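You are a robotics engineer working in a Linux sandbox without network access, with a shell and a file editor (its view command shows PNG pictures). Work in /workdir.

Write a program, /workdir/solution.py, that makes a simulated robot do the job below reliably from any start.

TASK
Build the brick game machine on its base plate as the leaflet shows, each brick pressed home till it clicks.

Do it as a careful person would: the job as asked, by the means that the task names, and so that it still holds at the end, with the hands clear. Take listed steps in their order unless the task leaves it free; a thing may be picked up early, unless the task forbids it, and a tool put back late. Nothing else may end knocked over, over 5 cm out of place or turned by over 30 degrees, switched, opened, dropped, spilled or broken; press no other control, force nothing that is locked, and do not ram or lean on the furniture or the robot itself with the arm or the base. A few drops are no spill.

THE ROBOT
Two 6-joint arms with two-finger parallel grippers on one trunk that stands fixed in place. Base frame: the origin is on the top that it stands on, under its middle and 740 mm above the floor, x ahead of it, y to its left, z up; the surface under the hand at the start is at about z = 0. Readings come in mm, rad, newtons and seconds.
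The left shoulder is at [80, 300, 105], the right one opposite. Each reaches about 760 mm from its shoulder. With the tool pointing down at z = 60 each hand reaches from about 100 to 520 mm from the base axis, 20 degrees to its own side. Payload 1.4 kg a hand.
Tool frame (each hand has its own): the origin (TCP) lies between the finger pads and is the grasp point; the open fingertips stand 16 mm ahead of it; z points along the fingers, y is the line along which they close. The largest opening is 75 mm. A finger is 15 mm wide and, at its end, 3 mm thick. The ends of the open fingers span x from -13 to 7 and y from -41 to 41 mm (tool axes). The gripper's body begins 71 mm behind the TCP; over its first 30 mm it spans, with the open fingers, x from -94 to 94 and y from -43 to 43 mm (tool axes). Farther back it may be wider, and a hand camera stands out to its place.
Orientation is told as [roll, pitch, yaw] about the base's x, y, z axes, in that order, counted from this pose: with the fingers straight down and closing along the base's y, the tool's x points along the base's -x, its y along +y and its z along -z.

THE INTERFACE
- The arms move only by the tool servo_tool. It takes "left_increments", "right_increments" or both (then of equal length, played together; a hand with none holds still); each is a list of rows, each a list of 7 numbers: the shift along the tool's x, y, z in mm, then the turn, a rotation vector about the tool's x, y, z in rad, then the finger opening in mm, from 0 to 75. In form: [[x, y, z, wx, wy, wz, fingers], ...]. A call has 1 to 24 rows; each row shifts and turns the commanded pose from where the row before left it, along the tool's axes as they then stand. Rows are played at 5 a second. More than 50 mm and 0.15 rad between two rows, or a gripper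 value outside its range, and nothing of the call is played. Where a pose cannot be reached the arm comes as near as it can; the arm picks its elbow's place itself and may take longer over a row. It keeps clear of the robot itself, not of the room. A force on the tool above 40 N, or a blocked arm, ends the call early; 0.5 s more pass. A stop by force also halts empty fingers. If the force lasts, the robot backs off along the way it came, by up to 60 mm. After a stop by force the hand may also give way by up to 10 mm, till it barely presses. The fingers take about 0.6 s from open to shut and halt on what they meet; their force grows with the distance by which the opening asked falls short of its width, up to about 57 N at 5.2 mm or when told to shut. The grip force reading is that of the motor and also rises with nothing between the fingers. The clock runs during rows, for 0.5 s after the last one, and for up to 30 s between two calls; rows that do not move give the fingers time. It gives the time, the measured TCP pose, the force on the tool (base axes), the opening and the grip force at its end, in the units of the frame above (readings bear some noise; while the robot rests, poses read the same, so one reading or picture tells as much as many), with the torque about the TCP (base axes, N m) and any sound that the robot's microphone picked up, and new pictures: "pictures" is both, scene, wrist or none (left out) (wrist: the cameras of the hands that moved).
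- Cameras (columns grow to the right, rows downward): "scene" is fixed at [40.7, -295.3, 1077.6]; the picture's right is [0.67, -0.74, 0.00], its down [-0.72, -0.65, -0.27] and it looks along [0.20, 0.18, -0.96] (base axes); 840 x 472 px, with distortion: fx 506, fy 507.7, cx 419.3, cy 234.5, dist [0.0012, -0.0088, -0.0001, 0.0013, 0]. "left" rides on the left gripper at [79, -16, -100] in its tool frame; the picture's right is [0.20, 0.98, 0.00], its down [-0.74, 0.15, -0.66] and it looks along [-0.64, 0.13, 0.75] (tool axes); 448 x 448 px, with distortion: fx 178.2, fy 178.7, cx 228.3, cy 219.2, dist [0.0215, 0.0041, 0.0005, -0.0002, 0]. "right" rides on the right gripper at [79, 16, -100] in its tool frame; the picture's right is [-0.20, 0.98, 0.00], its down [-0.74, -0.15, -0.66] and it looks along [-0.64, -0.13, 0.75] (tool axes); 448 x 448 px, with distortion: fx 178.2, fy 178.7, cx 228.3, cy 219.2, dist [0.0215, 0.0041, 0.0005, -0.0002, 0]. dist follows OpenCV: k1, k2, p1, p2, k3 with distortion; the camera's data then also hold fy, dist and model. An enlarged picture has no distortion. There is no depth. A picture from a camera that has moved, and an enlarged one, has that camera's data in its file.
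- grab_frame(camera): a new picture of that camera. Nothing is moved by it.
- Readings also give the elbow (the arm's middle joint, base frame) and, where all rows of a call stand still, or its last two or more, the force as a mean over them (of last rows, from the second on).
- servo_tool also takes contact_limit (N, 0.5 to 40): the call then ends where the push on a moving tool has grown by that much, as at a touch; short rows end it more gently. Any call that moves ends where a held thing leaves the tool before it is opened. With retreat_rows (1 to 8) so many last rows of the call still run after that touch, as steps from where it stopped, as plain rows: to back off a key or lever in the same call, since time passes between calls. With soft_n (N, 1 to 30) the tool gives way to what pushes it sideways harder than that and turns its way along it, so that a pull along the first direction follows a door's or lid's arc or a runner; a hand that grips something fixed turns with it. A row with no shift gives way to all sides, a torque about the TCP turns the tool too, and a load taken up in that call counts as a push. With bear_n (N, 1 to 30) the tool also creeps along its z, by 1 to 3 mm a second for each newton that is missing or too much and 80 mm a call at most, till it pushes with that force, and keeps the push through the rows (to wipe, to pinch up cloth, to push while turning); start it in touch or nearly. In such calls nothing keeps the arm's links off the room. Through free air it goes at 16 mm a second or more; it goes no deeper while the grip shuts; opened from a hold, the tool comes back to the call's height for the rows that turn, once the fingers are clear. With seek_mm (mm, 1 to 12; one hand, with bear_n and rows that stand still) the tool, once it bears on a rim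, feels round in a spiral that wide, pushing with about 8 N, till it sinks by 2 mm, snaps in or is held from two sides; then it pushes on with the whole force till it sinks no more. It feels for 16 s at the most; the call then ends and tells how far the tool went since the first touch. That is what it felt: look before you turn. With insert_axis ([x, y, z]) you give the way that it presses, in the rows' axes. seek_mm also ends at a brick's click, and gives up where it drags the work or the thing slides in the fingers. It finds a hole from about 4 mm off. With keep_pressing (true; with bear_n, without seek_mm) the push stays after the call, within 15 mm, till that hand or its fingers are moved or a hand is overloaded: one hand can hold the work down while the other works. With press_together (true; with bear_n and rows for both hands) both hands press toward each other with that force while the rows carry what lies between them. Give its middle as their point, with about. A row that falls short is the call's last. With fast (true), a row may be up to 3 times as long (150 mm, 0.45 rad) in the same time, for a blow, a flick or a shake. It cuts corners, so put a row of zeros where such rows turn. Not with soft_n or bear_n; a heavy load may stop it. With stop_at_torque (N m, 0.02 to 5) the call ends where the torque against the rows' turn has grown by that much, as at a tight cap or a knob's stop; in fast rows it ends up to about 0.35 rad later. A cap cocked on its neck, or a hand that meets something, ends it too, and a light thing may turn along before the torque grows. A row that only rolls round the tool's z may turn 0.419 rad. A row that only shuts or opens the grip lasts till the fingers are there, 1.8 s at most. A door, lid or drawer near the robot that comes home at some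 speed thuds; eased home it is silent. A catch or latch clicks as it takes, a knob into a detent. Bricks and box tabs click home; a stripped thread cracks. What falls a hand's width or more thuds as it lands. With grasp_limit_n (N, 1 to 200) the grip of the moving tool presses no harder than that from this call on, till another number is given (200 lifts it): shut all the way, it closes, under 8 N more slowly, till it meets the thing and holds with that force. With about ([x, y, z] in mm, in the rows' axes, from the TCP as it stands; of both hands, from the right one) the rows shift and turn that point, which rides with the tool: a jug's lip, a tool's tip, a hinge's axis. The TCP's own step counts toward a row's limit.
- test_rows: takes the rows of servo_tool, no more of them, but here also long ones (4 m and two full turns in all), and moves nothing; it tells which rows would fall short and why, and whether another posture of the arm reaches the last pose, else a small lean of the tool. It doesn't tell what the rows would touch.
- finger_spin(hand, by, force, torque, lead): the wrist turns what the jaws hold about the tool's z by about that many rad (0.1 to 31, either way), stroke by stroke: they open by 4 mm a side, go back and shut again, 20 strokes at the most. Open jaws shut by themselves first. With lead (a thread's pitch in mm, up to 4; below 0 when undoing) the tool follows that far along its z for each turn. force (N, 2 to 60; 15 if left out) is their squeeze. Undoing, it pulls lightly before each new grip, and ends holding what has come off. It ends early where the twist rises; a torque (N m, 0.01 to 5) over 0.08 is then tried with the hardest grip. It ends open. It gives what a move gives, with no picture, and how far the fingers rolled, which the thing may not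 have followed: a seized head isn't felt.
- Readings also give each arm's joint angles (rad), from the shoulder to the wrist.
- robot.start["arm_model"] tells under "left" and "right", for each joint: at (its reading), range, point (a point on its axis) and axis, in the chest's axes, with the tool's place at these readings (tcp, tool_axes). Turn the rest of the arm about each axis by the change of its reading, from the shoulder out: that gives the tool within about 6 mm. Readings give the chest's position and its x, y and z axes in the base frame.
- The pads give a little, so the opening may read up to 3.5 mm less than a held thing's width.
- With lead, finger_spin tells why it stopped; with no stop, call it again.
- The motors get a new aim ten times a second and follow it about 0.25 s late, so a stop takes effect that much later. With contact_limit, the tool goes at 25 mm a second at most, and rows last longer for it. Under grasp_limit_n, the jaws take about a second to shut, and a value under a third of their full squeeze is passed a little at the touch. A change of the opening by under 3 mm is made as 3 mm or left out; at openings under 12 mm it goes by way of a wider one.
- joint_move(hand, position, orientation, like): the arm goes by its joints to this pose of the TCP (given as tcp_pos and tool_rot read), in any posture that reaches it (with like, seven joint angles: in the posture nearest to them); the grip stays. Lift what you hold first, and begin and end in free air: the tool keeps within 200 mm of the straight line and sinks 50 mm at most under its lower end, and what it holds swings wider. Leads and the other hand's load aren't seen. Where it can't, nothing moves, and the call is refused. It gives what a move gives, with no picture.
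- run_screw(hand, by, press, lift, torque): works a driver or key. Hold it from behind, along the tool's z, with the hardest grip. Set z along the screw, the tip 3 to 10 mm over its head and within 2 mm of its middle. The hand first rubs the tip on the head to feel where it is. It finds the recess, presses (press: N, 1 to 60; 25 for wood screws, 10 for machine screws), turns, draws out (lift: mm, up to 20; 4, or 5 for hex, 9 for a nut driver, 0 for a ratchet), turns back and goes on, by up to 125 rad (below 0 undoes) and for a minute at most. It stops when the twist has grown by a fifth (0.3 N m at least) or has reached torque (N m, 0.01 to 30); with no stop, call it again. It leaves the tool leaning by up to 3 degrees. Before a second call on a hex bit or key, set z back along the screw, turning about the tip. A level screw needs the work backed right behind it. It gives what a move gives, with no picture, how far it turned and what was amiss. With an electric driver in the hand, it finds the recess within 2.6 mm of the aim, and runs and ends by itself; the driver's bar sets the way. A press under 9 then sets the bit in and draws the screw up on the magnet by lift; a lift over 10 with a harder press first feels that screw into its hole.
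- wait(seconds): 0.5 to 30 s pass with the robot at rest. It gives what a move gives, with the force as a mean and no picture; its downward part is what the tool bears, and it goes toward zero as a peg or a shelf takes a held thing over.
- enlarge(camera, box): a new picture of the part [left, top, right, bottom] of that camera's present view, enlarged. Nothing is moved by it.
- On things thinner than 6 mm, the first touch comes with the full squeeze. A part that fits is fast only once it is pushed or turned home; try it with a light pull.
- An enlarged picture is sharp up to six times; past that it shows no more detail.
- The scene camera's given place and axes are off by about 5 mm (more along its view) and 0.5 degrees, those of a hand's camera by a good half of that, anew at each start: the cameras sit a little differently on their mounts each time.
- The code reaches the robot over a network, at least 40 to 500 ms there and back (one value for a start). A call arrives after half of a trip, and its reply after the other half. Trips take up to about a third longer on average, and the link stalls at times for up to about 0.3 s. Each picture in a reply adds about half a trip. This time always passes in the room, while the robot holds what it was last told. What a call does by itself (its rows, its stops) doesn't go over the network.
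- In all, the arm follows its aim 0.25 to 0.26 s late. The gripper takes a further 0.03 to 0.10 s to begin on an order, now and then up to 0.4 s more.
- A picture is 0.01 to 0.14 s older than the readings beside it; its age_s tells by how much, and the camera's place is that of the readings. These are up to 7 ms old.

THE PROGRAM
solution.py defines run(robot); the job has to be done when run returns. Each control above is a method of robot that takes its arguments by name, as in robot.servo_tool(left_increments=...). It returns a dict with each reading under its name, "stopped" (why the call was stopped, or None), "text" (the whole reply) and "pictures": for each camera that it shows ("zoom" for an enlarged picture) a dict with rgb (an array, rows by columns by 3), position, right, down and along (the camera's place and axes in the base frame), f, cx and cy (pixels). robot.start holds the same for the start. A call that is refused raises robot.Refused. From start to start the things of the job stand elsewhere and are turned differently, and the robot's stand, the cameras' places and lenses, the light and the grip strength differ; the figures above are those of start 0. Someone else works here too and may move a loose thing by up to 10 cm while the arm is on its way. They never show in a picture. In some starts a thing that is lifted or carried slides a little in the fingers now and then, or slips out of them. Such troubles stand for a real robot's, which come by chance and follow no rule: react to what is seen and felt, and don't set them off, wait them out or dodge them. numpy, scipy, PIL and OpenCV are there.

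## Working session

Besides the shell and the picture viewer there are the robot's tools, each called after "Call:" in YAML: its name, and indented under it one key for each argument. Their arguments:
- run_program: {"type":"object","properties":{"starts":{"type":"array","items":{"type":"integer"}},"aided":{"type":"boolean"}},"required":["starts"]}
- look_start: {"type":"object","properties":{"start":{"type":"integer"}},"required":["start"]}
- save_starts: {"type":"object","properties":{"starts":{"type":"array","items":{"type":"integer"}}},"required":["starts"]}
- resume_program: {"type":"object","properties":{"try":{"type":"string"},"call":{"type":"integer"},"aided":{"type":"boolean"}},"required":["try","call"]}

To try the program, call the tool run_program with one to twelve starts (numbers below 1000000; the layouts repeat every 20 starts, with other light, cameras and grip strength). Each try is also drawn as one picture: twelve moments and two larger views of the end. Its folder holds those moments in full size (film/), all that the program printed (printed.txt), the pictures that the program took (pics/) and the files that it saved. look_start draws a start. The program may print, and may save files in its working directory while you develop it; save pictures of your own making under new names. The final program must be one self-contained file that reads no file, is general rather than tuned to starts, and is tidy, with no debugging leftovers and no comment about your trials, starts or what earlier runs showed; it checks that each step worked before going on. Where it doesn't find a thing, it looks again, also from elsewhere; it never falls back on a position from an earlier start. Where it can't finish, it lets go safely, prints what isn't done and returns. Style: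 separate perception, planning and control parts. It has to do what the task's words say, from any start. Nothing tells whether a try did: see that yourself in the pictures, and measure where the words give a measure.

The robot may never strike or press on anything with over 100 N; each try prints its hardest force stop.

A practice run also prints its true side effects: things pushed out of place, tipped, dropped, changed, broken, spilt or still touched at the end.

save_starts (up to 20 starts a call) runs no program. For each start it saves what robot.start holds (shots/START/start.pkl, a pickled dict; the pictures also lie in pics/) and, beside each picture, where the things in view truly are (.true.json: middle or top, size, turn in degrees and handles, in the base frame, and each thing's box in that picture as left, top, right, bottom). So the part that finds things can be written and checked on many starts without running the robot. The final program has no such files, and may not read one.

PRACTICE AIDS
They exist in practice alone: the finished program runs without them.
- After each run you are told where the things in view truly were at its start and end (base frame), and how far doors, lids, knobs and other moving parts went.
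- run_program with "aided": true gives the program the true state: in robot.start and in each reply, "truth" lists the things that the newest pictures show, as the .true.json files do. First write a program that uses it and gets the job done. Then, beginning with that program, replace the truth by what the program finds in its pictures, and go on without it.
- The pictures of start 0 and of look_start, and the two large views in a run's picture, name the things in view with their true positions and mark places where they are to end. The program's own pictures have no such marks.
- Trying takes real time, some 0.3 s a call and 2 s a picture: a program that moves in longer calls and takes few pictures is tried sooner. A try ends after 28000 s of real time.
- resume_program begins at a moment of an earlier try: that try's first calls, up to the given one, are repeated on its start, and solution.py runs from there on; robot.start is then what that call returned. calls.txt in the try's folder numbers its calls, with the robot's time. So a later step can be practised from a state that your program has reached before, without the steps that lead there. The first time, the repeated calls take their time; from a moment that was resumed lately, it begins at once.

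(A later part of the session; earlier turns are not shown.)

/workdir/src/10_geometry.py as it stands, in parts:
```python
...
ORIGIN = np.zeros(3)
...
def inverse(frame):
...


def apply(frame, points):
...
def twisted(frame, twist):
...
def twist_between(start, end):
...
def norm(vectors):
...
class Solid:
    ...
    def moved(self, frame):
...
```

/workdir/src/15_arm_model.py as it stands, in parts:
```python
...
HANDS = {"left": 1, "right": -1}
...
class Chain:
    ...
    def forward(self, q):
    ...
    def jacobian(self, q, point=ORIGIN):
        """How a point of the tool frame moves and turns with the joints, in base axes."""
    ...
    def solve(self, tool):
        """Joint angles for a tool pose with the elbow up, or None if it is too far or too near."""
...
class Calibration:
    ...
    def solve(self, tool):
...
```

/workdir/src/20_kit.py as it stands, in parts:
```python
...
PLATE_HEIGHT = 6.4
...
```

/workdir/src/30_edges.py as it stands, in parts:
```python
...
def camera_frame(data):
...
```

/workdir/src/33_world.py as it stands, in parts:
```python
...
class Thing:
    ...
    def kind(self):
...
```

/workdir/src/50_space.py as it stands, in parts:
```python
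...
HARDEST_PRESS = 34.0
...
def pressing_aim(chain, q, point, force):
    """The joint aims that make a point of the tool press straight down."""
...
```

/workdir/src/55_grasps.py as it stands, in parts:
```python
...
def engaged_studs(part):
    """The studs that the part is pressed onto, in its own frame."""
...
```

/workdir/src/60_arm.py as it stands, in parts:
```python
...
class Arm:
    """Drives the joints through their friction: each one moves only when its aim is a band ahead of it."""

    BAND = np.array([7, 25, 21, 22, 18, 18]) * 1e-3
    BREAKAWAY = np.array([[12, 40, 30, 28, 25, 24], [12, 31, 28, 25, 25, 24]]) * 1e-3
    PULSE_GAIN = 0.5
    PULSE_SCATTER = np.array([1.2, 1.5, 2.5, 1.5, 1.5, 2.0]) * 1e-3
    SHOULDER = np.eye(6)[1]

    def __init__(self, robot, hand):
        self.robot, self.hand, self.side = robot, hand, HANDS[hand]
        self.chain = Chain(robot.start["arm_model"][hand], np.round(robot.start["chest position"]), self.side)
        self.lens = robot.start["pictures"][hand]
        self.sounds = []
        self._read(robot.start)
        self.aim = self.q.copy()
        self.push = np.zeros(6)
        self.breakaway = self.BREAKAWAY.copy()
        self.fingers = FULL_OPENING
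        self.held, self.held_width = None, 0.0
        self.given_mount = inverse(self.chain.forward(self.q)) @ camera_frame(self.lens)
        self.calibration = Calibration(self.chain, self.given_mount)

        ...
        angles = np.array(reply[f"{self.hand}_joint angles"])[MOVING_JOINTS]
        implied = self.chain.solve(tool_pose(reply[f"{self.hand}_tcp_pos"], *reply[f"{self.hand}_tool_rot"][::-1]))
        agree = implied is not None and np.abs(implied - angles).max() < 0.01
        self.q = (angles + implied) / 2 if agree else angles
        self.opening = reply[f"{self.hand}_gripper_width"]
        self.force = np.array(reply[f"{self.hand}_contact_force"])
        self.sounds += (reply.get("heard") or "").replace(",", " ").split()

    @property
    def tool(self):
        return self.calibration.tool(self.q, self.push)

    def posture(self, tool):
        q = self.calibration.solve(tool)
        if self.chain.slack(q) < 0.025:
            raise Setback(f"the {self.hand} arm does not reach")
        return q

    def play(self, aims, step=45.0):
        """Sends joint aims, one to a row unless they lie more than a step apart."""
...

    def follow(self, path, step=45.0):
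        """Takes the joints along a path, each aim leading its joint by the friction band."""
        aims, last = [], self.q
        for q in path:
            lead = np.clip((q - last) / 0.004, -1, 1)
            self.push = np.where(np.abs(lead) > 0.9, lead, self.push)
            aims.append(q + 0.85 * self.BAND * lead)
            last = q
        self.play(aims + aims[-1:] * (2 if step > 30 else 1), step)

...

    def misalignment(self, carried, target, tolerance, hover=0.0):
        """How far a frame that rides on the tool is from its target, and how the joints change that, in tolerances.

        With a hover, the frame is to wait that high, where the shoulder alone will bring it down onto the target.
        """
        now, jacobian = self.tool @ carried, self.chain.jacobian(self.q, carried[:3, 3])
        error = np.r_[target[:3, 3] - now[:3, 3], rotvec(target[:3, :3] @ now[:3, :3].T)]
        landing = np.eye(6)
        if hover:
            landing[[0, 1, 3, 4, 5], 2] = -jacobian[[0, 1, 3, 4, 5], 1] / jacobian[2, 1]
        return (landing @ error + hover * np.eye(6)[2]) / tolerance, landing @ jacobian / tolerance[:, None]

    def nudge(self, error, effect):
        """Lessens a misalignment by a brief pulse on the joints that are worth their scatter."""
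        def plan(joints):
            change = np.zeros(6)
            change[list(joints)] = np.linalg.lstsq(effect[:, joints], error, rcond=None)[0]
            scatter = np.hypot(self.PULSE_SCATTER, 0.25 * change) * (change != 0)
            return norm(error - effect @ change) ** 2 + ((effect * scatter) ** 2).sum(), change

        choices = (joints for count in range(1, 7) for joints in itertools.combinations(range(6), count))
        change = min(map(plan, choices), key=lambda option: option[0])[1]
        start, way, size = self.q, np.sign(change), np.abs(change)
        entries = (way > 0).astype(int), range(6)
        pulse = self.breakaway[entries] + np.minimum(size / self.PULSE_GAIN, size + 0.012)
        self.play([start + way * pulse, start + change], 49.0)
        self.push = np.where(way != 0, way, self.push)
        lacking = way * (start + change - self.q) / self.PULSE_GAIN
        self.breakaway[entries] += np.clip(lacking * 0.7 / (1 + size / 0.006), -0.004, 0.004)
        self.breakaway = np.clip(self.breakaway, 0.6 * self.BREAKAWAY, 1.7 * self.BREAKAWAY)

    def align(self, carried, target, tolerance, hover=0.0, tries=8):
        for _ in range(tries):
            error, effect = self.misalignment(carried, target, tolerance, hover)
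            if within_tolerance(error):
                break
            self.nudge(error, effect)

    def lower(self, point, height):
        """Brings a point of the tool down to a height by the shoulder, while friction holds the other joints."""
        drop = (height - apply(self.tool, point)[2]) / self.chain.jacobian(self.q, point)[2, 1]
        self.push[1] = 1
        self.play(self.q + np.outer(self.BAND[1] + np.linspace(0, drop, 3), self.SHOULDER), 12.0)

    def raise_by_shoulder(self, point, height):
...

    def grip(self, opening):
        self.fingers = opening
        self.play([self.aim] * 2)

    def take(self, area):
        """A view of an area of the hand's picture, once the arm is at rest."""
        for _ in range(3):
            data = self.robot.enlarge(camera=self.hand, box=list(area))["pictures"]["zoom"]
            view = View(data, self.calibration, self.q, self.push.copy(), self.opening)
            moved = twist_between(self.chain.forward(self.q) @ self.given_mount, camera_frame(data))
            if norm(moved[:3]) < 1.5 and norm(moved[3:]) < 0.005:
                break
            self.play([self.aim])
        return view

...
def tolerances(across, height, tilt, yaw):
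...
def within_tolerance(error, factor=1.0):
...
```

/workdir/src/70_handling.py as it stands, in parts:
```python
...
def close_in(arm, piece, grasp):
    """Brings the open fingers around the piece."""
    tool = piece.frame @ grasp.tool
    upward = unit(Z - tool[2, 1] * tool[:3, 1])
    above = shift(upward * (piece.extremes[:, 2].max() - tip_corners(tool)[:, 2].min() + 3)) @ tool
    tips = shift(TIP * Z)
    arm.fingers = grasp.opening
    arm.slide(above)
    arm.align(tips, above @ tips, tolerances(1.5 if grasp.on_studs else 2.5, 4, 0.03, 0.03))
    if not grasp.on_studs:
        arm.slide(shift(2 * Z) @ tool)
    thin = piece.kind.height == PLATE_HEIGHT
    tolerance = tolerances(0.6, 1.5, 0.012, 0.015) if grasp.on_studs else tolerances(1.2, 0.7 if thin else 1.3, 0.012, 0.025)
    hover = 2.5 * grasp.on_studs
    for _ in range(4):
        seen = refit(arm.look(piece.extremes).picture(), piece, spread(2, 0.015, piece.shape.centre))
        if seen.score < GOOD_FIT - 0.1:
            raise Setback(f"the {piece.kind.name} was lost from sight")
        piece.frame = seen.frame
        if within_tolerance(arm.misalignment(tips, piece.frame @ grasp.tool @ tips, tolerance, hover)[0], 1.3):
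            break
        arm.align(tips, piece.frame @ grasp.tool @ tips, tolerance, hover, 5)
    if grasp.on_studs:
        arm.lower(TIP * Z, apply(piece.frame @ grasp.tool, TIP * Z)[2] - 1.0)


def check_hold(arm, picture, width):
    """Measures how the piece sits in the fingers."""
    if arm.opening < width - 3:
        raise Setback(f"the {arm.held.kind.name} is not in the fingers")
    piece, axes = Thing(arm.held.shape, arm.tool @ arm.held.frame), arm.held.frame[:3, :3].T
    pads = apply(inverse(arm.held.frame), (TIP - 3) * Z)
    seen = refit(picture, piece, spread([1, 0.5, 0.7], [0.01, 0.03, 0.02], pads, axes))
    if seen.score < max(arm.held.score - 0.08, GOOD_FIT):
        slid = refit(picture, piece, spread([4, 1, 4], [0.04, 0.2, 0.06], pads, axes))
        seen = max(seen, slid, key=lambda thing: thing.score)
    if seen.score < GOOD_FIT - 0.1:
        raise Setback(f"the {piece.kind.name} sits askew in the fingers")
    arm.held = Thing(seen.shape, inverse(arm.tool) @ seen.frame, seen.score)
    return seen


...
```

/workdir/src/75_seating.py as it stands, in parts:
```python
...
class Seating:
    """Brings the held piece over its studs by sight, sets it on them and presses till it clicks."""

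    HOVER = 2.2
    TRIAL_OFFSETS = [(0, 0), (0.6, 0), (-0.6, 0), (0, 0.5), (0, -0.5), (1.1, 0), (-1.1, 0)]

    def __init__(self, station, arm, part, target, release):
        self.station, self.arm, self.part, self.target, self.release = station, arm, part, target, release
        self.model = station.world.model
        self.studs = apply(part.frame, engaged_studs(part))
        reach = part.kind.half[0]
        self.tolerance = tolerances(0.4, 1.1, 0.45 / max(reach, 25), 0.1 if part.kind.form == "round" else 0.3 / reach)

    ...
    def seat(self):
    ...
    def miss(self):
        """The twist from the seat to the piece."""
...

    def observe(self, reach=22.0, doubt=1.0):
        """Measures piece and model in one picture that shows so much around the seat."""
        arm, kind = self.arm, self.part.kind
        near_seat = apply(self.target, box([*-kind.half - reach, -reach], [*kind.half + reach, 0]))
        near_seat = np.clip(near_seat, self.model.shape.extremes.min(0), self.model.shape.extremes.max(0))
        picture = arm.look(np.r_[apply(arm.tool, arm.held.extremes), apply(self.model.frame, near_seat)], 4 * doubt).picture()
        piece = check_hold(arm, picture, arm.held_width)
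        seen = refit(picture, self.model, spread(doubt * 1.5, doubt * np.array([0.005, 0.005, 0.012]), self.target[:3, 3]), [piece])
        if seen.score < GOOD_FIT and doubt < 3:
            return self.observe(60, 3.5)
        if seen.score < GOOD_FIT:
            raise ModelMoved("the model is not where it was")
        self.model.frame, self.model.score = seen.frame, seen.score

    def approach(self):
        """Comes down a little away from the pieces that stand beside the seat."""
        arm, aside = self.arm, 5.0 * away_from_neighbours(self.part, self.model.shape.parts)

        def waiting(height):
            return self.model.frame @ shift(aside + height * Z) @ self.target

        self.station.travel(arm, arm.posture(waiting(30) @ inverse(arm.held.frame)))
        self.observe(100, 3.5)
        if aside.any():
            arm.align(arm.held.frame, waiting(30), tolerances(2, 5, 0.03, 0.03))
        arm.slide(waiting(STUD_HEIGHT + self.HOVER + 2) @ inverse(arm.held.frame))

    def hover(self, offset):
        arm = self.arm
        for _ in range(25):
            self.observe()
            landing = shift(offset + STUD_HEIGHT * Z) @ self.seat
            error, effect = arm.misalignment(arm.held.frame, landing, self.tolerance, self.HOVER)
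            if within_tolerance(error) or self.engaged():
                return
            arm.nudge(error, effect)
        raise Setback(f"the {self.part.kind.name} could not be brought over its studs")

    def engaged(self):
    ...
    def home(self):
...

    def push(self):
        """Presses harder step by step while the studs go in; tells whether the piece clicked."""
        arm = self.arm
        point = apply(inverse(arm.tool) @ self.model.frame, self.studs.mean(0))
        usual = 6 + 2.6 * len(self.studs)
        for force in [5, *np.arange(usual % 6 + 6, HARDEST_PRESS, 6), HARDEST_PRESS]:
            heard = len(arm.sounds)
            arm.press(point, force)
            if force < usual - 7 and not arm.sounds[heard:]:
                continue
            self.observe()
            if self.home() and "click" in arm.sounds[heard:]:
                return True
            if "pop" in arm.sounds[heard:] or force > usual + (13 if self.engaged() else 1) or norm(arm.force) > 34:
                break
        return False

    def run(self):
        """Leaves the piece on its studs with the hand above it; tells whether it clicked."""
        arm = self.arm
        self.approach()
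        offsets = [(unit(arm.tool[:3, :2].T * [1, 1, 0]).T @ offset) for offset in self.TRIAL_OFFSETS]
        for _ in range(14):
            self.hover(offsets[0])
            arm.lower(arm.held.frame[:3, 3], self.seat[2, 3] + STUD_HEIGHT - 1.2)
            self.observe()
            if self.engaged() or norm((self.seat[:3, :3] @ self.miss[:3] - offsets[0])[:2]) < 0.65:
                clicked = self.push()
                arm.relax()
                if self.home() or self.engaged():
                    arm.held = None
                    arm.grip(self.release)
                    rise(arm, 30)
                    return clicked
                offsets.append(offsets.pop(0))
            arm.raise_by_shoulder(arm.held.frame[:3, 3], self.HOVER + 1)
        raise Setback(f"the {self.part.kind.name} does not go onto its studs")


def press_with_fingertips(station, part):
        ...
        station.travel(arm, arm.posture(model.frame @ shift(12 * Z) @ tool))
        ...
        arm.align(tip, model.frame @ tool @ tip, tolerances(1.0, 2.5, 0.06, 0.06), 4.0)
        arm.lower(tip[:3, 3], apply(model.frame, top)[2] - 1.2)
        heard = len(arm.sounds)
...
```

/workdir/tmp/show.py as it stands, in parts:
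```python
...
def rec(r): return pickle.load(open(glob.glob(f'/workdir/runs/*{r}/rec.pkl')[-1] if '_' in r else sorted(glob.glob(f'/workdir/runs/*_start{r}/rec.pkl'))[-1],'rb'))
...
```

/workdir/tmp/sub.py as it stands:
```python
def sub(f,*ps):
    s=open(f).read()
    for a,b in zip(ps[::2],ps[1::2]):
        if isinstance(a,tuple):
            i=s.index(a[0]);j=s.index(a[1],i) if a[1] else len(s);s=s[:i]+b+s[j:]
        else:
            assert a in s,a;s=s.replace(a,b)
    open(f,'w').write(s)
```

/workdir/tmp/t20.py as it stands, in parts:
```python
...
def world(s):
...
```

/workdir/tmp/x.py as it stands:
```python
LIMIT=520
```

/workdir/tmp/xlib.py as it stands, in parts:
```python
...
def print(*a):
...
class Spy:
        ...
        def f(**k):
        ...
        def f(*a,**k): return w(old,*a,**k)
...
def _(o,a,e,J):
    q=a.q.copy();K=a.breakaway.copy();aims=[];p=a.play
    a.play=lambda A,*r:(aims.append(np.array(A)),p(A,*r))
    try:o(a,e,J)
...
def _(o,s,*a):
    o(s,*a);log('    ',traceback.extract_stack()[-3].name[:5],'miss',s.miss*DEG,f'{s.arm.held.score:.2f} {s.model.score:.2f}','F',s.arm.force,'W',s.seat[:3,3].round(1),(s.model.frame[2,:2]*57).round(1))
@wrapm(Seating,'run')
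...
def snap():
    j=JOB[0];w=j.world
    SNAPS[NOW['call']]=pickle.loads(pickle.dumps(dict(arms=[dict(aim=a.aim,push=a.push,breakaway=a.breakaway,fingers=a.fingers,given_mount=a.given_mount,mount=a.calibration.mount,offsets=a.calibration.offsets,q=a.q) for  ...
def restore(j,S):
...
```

View /workdir/tmp/a.png

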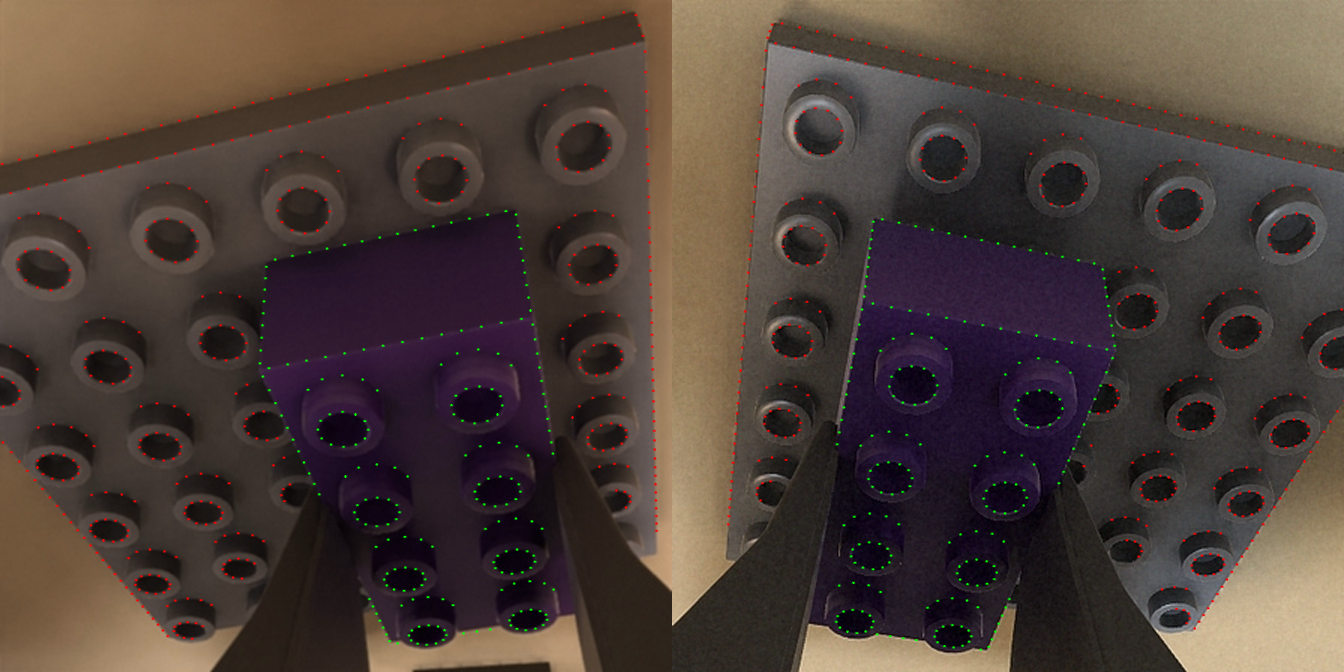

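```bash
cd /workdir && cat > tmp/t21.py <<'EOF'
__name__='x';exec(open('/workdir/tmp/show.py').read())
for s in (109,102,105,103,108,118):
    R=rec(str(s))
    class Rb: start=R['start']
    for h in HANDS:
        a=Arm(Rb,h);M=np.array([twist_between(a.chain.forward(v['q'])@a.given_mount,camera_frame(v['data'])) for v in R['views'] if v['hand']==h])*[1,1,1,1e3,1e3,1e3]
        m=np.median(M,0);print(s,h,m,np.percentile(norm((M-m)[:,3:]),[50,90,100]))
    print([ (p[2][0].round(3)*1e3)[[1,3]].tolist()+(p[3]*1e3).round()[[1,3]].tolist() for p in R['pulses'] if p[2][0][1] or p[2][0][3]][:14]) if s in(109,108) else 0
EOF
python3 tmp/t21.py
```

```text
109 left [-0.05 -0.04  0.1   0.43  4.01  4.5 ] [1.65 6.   6.64]
109 right [-0.28 -0.05  0.07  4.56  1.68  1.63] [2.77 4.3  5.38]
[[48.0, -34.0, 10.0, -11.0], [-48.0, 38.0, -1.0, -2.0], [-50.0, 41.0, 1.0, 6.0], [-54.0, 37.0, -0.0, 3.0], [-55.0, 36.0, -1.0, 3.0], [-57.0, 0.0, -2.0, 0.0], [-57.0, 0.0, 1.0, -0.0], [-59.0, 0.0, -5.0, -3.0], [-60.0, -36.0, -11.0, -14.0], [39.0, 36.0, 1.0, 2.0], [42.0, 35.0, 0.0, -0.0], [0.0, -25.0, -0.0, -1.0]]
102 left [ 0.08 -0.1   0.31  1.91  0.06  0.45] [2.16 3.01 3.7 ]
102 right [ 0.18 -0.22  0.15  1.53 -1.14 -1.72] [1.   2.29 4.58]
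105 left [-0.02  0.1   0.15 -1.23  0.36  0.07] [0.83 1.59 2.54]
105 right [ 0.15 -0.09  0.12  0.24 -0.28 -0.54] [1.16 1.91 2.8 ]
103 left [ 0.09  0.18 -0.1  -0.52 -0.54  1.13] [0.9  1.74 4.03]
103 right [-0.13  0.16 -0.11  0.1   0.32  0.88] [1.29 2.3  3.89]
108 left [ 0.27 -0.15  0.2   0.12  1.75 -0.59] [2.02 3.03 3.38]
108 right [-0.    0.19 -0.06 -0.89 -0.02  0.6 ] [1.3  2.28 3.97]
[[-66.0, 0.0, -15.0, -3.0], [41.0, -53.0, 13.0, -16.0], [-59.0, 0.0, -14.0, 0.0], [36.0, -35.0, 2.0, 0.0], [34.0, -37.0, 9.0, -0.0], [-50.0, -41.0, -6.0, -5.0], [62.0, -48.0, 34.0, -15.0], [-50.0, 37.0, -3.0, 7.0], [-61.0, -40.0, -3.0, -3.0], [36.0, 0.0, 12.0, -3.0], [-57.0, 0.0, -10.0, -0.0]]
118 left [-0.12  0.22  0.31 -0.5   0.48  0.58] [0.99 1.73 3.98]
118 right [-0.24  0.09 -0.13  0.73 -1.47 -0.5 ] [1.37 2.38 3.2 ]
```

```bash
cd /workdir && python3 - <<'EOF'
import sys;sys.path.append('/workdir/tmp')
from sub import sub
sub('/workdir/src/60_arm.py',
('    BREAKAWAY =','    SHOULDER'),'''    STICTION = np.array([[6, 18, 12, 7, 7, 0], [6, 3, 8, 7, 8, 0]]) * 1e-3
    PULSE_GAIN = np.array([0.45, 0.8, 0.6, 0.55, 0.45, 0.55])
    PULSE_SCATTER = np.array([1.2, 4.0, 3.0, 2.0, 1.2, 1.2]) * 1e-3
''','        self.breakaway = self.BREAKAWAY.copy()\n','        self.bands, self.stiction = np.array([self.BAND] * 2), self.STICTION.copy()\n',
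('    def follow(','    def misalignment'),'''    def lead(self, change):
        """How far the aims have to be ahead of joints that are to change by so much."""
        return np.clip(change / 0.004, -1, 1) * np.where(change > 0, self.bands[1], self.bands[0])

    def follow(self, path):
        """Takes the joints briskly along a path."""
        changes = np.diff([self.q, *path], axis=0)
        aims = [q + 0.85 * self.lead(change) for q, change in zip(path, changes)]
        self.push = np.where(np.abs(changes[-1]) > 0.004, np.sign(changes[-1]), self.push)
        self.play(aims + aims[-1:] * 2)

    def slide(self, tool):
        """Takes the tool gently along a straight line, and learns from how far each joint trails."""
        start, step = self.tool, twist_between(self.tool, tool)
        shares = np.linspace(0, 1, int(norm(step[:3]) / 25) + 2)[1:]
        path = [self.q] + [self.posture(twisted(start, step * share)) for share in shares]
        changes = np.diff(path, axis=0)
        self.push = np.where(np.abs(changes[-1]) > 0.004, np.sign(changes[-1]), self.push)
        self.play([self.q + 0.9 * self.lead(changes[0])])
        aims = [q + self.lead(change) for q, change in zip(path[1:], changes)]
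        self.play(aims + aims[-1:], 12.0)
        entries = (changes[-1] > 0).astype(int), range(6)
        trail = np.clip(np.sign(changes[-1]) * (self.aim - self.q), 0.2 * self.BAND, 1.9 * self.BAND)
        self.bands[entries] += 0.4 * (trail - self.bands[entries]) * (np.abs(changes[-1]) > 0.015)

''',
('        """Lessens a misalignment','    def align'),'''        """Mends a misalignment by a brief pulse on those joints that add the least scatter."""
        def plan(joints):
            change = np.zeros(6)
            change[list(joints)] = np.linalg.lstsq(effect[:, joints], error, rcond=None)[0]
            left, scatter = error - effect @ change, np.hypot(self.PULSE_SCATTER, 0.25 * change) * (change != 0)
            return not within_tolerance(left, 0.8), left @ left + ((effect * scatter) ** 2).sum(), change

        choices = (joints for count in range(1, 7) for joints in itertools.combinations(range(6), count))
        change = min(map(plan, choices), key=lambda option: option[:2])[2]
        start, way, size = self.q, np.sign(change), np.abs(change)
        entries = (way > 0).astype(int), range(6)
        pulse = self.bands[entries] + self.stiction[entries] + np.minimum(size / self.PULSE_GAIN, size + 0.009)
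        self.play([start + way * pulse, start + change], 49.0)
        self.push = np.where(way != 0, way, self.push)
        lacking = way * (start + change - self.q) / self.PULSE_GAIN
        self.stiction[entries] += np.clip(lacking * 0.7 / (1 + size / 0.01), -0.005, 0.005)
        self.stiction = np.clip(self.stiction, self.STICTION - 0.012, self.STICTION + 0.016)

''',
('    def lower(','    def grip'),'''    def swing(self, point, height):
        """Brings a point of the tool to a height by the shoulder, while friction holds the other joints."""
        start, slope = self.q, self.chain.jacobian(self.q, point)[2, 1]
        way = self.push[1] = 1 if apply(self.tool, point)[2] > height else -1
        for extra in (0, 0.005, 0.01):
            to_go = (height - apply(self.tool, point)[2]) / slope
            if extra and way * to_go * -slope < 1.0:
                break
            taut = self.q[1] - start[1] + way * (self.bands[int(way > 0), 1] + extra)
            self.play(start + np.outer(taut + np.linspace(0, to_go, 3), self.SHOULDER), 12.0)

    def press(self, point, force, tilt=ORIGIN):
        """Presses a point of the tool straight down, and rocks the tool about it by the tilt."""
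        rocking = np.linalg.solve(self.chain.jacobian(self.q, point), np.r_[ORIGIN, tilt])
        aim = pressing_aim(self.chain, self.q, point, force - 1.5 * (1 - self.SHOULDER))
        self.play(np.linspace(self.aim, aim + rocking + self.lead(rocking if tilt.any() else self.SHOULDER), 4)[1:])

    def relax(self):
        self.play(np.linspace(self.aim, self.q + 0.7 * self.lead(-self.SHOULDER), 3)[1:])

''','norm(moved[:3]) < 1.5 and norm(moved[3:]) < 0.005','norm(moved[:3]) < 2 and norm(moved[3:]) < 0.013')
sub('/workdir/src/70_handling.py','arm.lower(','arm.swing(',
('    thin = ','    hover ='),'''    leeway = 1.0 if piece.kind.height == PLATE_HEIGHT else 2.0
    tolerance = tolerances(0.6, 1.5, 0.015, 0.015) if grasp.on_studs else tolerances(1.2, leeway, 0.015, 0.025)
''','hover = 2.5 *','hover = 3.0 *','[2] - 1.0)','[2] - 1.2)')
sub('/workdir/src/75_seating.py','arm.lower(','arm.swing(','HOVER = 2.2','HOVER = 3.2','tolerances(0.4, 1.1, 0.45','tolerances(0.4, 2.2, 0.45',
('    @property\n    def miss','    def observe'),'',
'        self.model = station.world.model\n','        self.model = station.world.model\n        self.miss = None  # the twist from the seat to the piece, as last seen\n',
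'seen.frame, seen.score\n','seen.frame, seen.score\n        self.miss = twist_between(self.seat, piece.frame)\n',
'self.HOVER + 2)','self.HOVER + 1)',
'for _ in range(25):','for leniency in np.linspace(1, 1.6, 20):','if within_tolerance(error) or','if within_tolerance(error, leniency) or',
'arm.raise_by_shoulder(arm.held.frame[:3, 3], self.HOVER + 1)','foot = arm.held.frame[:3, 3]\n            arm.swing(foot, apply(arm.tool, foot)[2] + self.HOVER + 0.5)',
('    def push(','    def run('),'''    def clicks(self, force, tilt=ORIGIN, watch=True):
        """Presses over the middle of the studs; tells whether that made the piece click home."""
        arm, heard = self.arm, len(self.arm.sounds)
        arm.press(apply(arm.held.frame @ inverse(self.target), self.studs.mean(0)), force, tilt)
        if watch or arm.sounds[heard:]:
            self.observe()
        return self.home() and "click" in arm.sounds[heard:]

    def push(self):
        """Presses harder step by step while the studs go in, then rocks the piece level; tells whether it clicked."""
        arm, usual, heard = self.arm, 5 + 2.4 * len(self.studs), len(self.arm.sounds)
        for force in [5, *np.arange(usual % 5 + 7, HARDEST_PRESS, 5), HARDEST_PRESS]:
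            was_home = self.home()
            if self.clicks(force, watch=force > usual - 6):
                return True
            if was_home or "pop" in arm.sounds[heard:] or force > usual + 12 * self.engaged() or norm(arm.force) > 33:
                break
        if not self.engaged():
            return False
        rocks = self.seat[:3, :2].T * (-np.sign(self.miss[3:5]) * [0.01, 0.006])[:, None]
        rocks = [rock * share for rock, span in zip(rocks[::-1], np.ptp(engaged_studs(self.part), axis=0)) if span > 1
                 for share in (1, -1, -1, 1)]
        return any(self.clicks(min(force, 27), rock) for rock in rocks)

''')
sub('/workdir/tmp/xlib.py','K=a.breakaway.copy()','K=(a.bands.copy(),a.stiction.copy())','breakaway=a.breakaway','bands=a.bands,stiction=a.stiction',
"traceback.extract_stack()[-3].name[:5]","[f.name for f in traceback.extract_stack() if f.name not in ('_','f','clicks')][-1][:5]")
EOF
echo "LIMIT=700" > tmp/x.py; sh mk.sh
```

```text
(no output)
```

Call:
run_program:
  starts: [102,108,103,109]

```text
start 102: the program ran to its end; ended at 702 s after 491 calls; force stops 0; side effects: cabinet is still touched; picture: runs/026_start102/film.png
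truly, at the start (base frame, mm): grey base plate middle [340.0, -116.0, 14.0], turned -88.0 degrees; purple two-by-four brick middle [438.0, 128.0, 21.0], turned 87.0 degrees; purple two-by-four brick middle [443.0, 301.0, 18.0], turned 143.0 degrees; black two-by-two brick middle [330.0, -11.0, 21.0], turned 81.0 degrees; purple two-by-four brick middle [264.0, 306.0, 12.0], turned -3.0 degrees; purple one-by-two brick middle [303.0, -430.0, 21.0], turned -151.0 degrees; purple one-by-two brick middle [173.0, -194.0, 12.0], turned 88.0 degrees; purple two-by-four brick middle [457.0, -51.0, 21.0], turned -81.0 degrees; purple two-by-four brick middle [334.0, 63.0, 21.0], turned -70.0 degrees; teal two-by-four sloped brick middle [457.0, -388.0, 21.0], turned 108.0 degrees; black two-by-four building plate middle [396.0, -223.0, 14.0], turned -54.0 degrees; red round brick middle [100.0, 133.0, 12.0], turned -161.0 degrees; white one-by-two building plate middle [270.0, -219.0, 14.0], turned 167.0 degrees; teal two-by-four brick middle [340.0, -363.0, 21.0], turned 89.0 degrees; purple one-by-four brick middle [262.0, 21.0, 21.0], turned -29.0 degrees; yellow two-by-four brick middle [317.0, -500.0, 21.0], turned 134.0 degrees
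truly, at the end (base frame, mm): grey base plate middle [350.0, -116.0, 14.0], turned -87.0 degrees; purple two-by-four brick middle [366.0, -115.0, 46.0], turned 93.0 degrees; purple two-by-four brick middle [443.0, 301.0, 18.0], turned 143.0 degrees; black two-by-two brick middle [335.0, -117.0, 46.0], turned 94.0 degrees; purple two-by-four brick middle [264.0, 306.0, 12.0], turned -3.0 degrees; purple one-by-two brick middle [333.0, -93.0, 47.0], turned 3.0 degrees; purple one-by-two brick middle [336.0, -141.0, 54.0], turned 2.0 degrees; purple two-by-four brick middle [366.0, -115.0, 27.0], turned -87.0 degrees; purple two-by-four brick middle [334.0, -117.0, 27.0], turned -87.0 degrees; purple one-by-four brick middle [177.0, -380.0, 12.0], turned -40.0 degrees; teal two-by-four sloped brick middle [457.0, -388.0, 21.0], turned 108.0 degrees; black two-by-four building plate middle [396.0, -223.0, 14.0], turned -54.0 degrees; red round brick middle [100.0, 133.0, 12.0], turned -161.0 degrees; white one-by-two building plate middle [270.0, -219.0, 14.0], turned 167.0 degrees; teal two-by-four brick middle [340.0, -363.0, 21.0], turned 89.0 degrees; purple one-by-four brick middle [262.0, 21.0, 21.0], turned -29.0 degrees
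702 LIMIT
built 6 t 702 cpu 127

start 108: the program ran to its end; ended at 701 s after 508 calls; force stops 0; side effects: none; picture: runs/026_start108/film.png
truly, at the start (base frame, mm): grey base plate middle [319.0, -134.0, 14.0], turned -124.0 degrees; purple two-by-four brick middle [472.0, 128.0, 21.0], turned 3.0 degrees; purple two-by-four brick middle [321.0, 280.0, 21.0], turned 137.0 degrees; black two-by-two brick middle [324.0, 108.0, 21.0], turned 136.0 degrees; purple two-by-four brick middle [388.0, 52.0, 21.0], turned -176.0 degrees; purple one-by-two brick middle [250.0, -280.0, 21.0], turned -78.0 degrees; purple two-by-four brick middle [443.0, -38.0, 21.0], turned -151.0 degrees; purple two-by-four brick middle [213.0, 286.0, 16.0], turned 83.0 degrees; purple one-by-four brick middle [203.0, -482.0, 17.0], turned 129.0 degrees; teal two-by-four sloped brick middle [314.0, -345.0, 21.0], turned 173.0 degrees; black two-by-four building plate middle [380.0, -431.0, 14.0], turned 173.0 degrees; red round brick middle [211.0, -101.0, 12.0], turned -55.0 degrees; white one-by-two building plate middle [187.0, -256.0, 5.0], turned -3.0 degrees; teal two-by-four brick middle [321.0, -266.0, 21.0], turned 93.0 degrees; purple one-by-four brick middle [216.0, 213.0, 19.0], turned 41.0 degrees; yellow two-by-four brick middle [471.0, -402.0, 21.0], turned -114.0 degrees
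truly, at the end (base frame, mm): grey base plate middle [327.0, -125.0, 14.0], turned -121.0 degrees; purple two-by-four brick middle [335.0, -112.0, 66.0], turned -31.0 degrees; purple two-by-four brick middle [340.0, -134.0, 46.0], turned 59.0 degrees; black two-by-two brick middle [313.0, -117.0, 46.0], turned 59.0 degrees; purple two-by-four brick middle [340.0, -134.0, 27.0], turned 59.0 degrees; purple one-by-two brick middle [301.0, -138.0, 46.0], turned -32.0 degrees; purple two-by-four brick middle [313.0, -117.0, 27.0], turned -121.0 degrees; purple two-by-four brick middle [213.0, 286.0, 16.0], turned 83.0 degrees; purple one-by-four brick middle [203.0, -482.0, 17.0], turned 129.0 degrees; teal two-by-four sloped brick middle [314.0, -345.0, 21.0], turned 173.0 degrees; black two-by-four building plate middle [380.0, -431.0, 14.0], turned 173.0 degrees; red round brick middle [211.0, -101.0, 12.0], turned -55.0 degrees; white one-by-two building plate middle [187.0, -256.0, 5.0], turned -3.0 degrees; teal two-by-four brick middle [396.0, -267.0, 21.0], turned 103.0 degrees; purple one-by-four brick middle [216.0, 213.0, 19.0], turned 41.0 degrees; yellow two-by-four brick middle [471.0, -402.0, 21.0], turned -114.0 degrees
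701 LIMIT
built 8 t 701 cpu 146

start 103: the program ran to its end; ended at 706 s after 506 calls; force stops 0; side effects: none; picture: runs/026_start103/film.png
truly, at the start (base frame, mm): grey base plate middle [350.0, -5.0, 14.0], turned -88.0 degrees; purple two-by-four brick middle [339.0, 236.0, 21.0], turned 172.0 degrees; black two-by-two brick middle [289.0, 382.0, 21.0], turned 41.0 degrees; purple two-by-four brick middle [408.0, 120.0, 21.0], turned -87.0 degrees; purple one-by-two brick middle [263.0, -259.0, 21.0], turned -163.0 degrees; purple one-by-two brick middle [191.0, 2.0, 12.0], turned -19.0 degrees; purple two-by-four brick middle [462.0, 34.0, 21.0], turned -89.0 degrees; purple two-by-four brick middle [536.0, 321.0, 21.0], turned -127.0 degrees; purple one-by-four brick middle [252.0, -371.0, 21.0], turned -110.0 degrees; teal two-by-four sloped brick middle [478.0, -283.0, 21.0], turned 144.0 degrees; black two-by-four building plate middle [399.0, -180.0, 14.0], turned 173.0 degrees; red round brick middle [268.0, 81.0, 21.0], turned 113.0 degrees; white one-by-two building plate middle [228.0, 269.0, 11.0], turned 159.0 degrees; teal two-by-four brick middle [396.0, -124.0, 21.0], turned 173.0 degrees; purple one-by-four brick middle [188.0, 148.0, 12.0], turned -109.0 degrees; yellow two-by-four brick middle [391.0, -352.0, 21.0], turned -13.0 degrees
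truly, at the end (base frame, mm): grey base plate middle [307.0, -22.0, 14.0], turned -60.0 degrees; purple two-by-four brick middle [293.0, -30.0, 27.0], turned 120.0 degrees; purple two-by-four brick middle [227.0, 385.0, 17.0], turned 90.0 degrees; black two-by-two brick middle [292.0, -31.0, 48.0], turned 30.0 degrees; purple two-by-four brick middle [321.0, -14.0, 27.0], turned -60.0 degrees; purple one-by-two brick middle [263.0, -259.0, 21.0], turned -163.0 degrees; purple one-by-two brick middle [191.0, 2.0, 12.0], turned -19.0 degrees; purple two-by-four brick middle [321.0, -14.0, 47.0], turned -60.0 degrees; purple two-by-four brick middle [536.0, 321.0, 21.0], turned -127.0 degrees; purple one-by-four brick middle [252.0, -371.0, 21.0], turned -110.0 degrees; teal two-by-four sloped brick middle [478.0, -283.0, 21.0], turned 144.0 degrees; black two-by-four building plate middle [399.0, -180.0, 14.0], turned 173.0 degrees; red round brick middle [268.0, 81.0, 21.0], turned 113.0 degrees; white one-by-two building plate middle [228.0, 269.0, 11.0], turned 159.0 degrees; teal two-by-four brick middle [396.0, -124.0, 21.0], turned 173.0 degrees; purple one-by-four brick middle [188.0, 148.0, 12.0], turned -109.0 degrees
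495 Setback: the model is not where it was
706 LIMIT
built 4 t 706 cpu 184

start 109: the program ran to its end; ended at 700 s after 418 calls; force stops 0; side effects: none; picture: runs/026_start109/film.png
truly, at the start (base frame, mm): grey base plate middle [362.0, -28.0, 14.0], turned 39.0 degrees; purple two-by-four brick middle [371.0, 323.0, 21.0], turned 16.0 degrees; purple two-by-four brick middle [473.0, 171.0, 21.0], turned 75.0 degrees; black two-by-two brick middle [367.0, 101.0, 21.0], turned -92.0 degrees; purple two-by-four brick middle [523.0, 305.0, 21.0], turned 62.0 degrees; purple one-by-two brick middle [191.0, -85.0, 12.0], turned -126.0 degrees; purple two-by-four brick middle [513.0, -108.0, 21.0], turned -97.0 degrees; purple two-by-four brick middle [326.0, 210.0, 21.0], turned 168.0 degrees; teal two-by-four sloped brick middle [410.0, -349.0, 21.0], turned -46.0 degrees; black two-by-four building plate middle [406.0, -166.0, 14.0], turned 74.0 degrees; red round brick middle [135.0, 144.0, 12.0], turned -172.0 degrees; white one-by-two building plate middle [138.0, -135.0, 5.0], turned -75.0 degrees; teal two-by-four brick middle [318.0, -173.0, 21.0], turned 155.0 degrees; purple one-by-four brick middle [179.0, 106.0, 12.0], turned -170.0 degrees; yellow two-by-four brick middle [340.0, -440.0, 21.0], turned -104.0 degrees; purple two-by-four building plate middle [259.0, 343.0, 12.0], turned 32.0 degrees
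truly, at the end (base frame, mm): grey base plate middle [357.0, -32.0, 14.0], turned 41.0 degrees; purple two-by-four brick middle [347.0, -20.0, 27.0], turned 41.0 degrees; purple two-by-four brick middle [473.0, 171.0, 21.0], turned 75.0 degrees; black two-by-two brick middle [347.0, -20.0, 46.0], turned -139.0 degrees; purple two-by-four brick middle [523.0, 305.0, 21.0], turned 62.0 degrees; purple one-by-two brick middle [365.0, -4.0, 47.0], turned -50.0 degrees; purple one-by-two brick middle [191.0, -85.0, 12.0], turned -126.0 degrees; purple two-by-four brick middle [368.0, -44.0, 46.0], turned -139.0 degrees; purple two-by-four brick middle [368.0, -44.0, 27.0], turned -139.0 degrees; purple one-by-four brick middle [207.0, -430.0, 17.0], turned 130.0 degrees; teal two-by-four sloped brick middle [410.0, -349.0, 21.0], turned -46.0 degrees; black two-by-four building plate middle [406.0, -166.0, 14.0], turned 74.0 degrees; red round brick middle [135.0, 144.0, 12.0], turned -172.0 degrees; white one-by-two building plate middle [138.0, -135.0, 5.0], turned -75.0 degrees; teal two-by-four brick middle [318.0, -173.0, 21.0], turned 155.0 degrees; purple one-by-four brick middle [179.0, 106.0, 12.0], turned -170.0 degrees
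700 LIMIT
built 6 t 700 cpu 131
```

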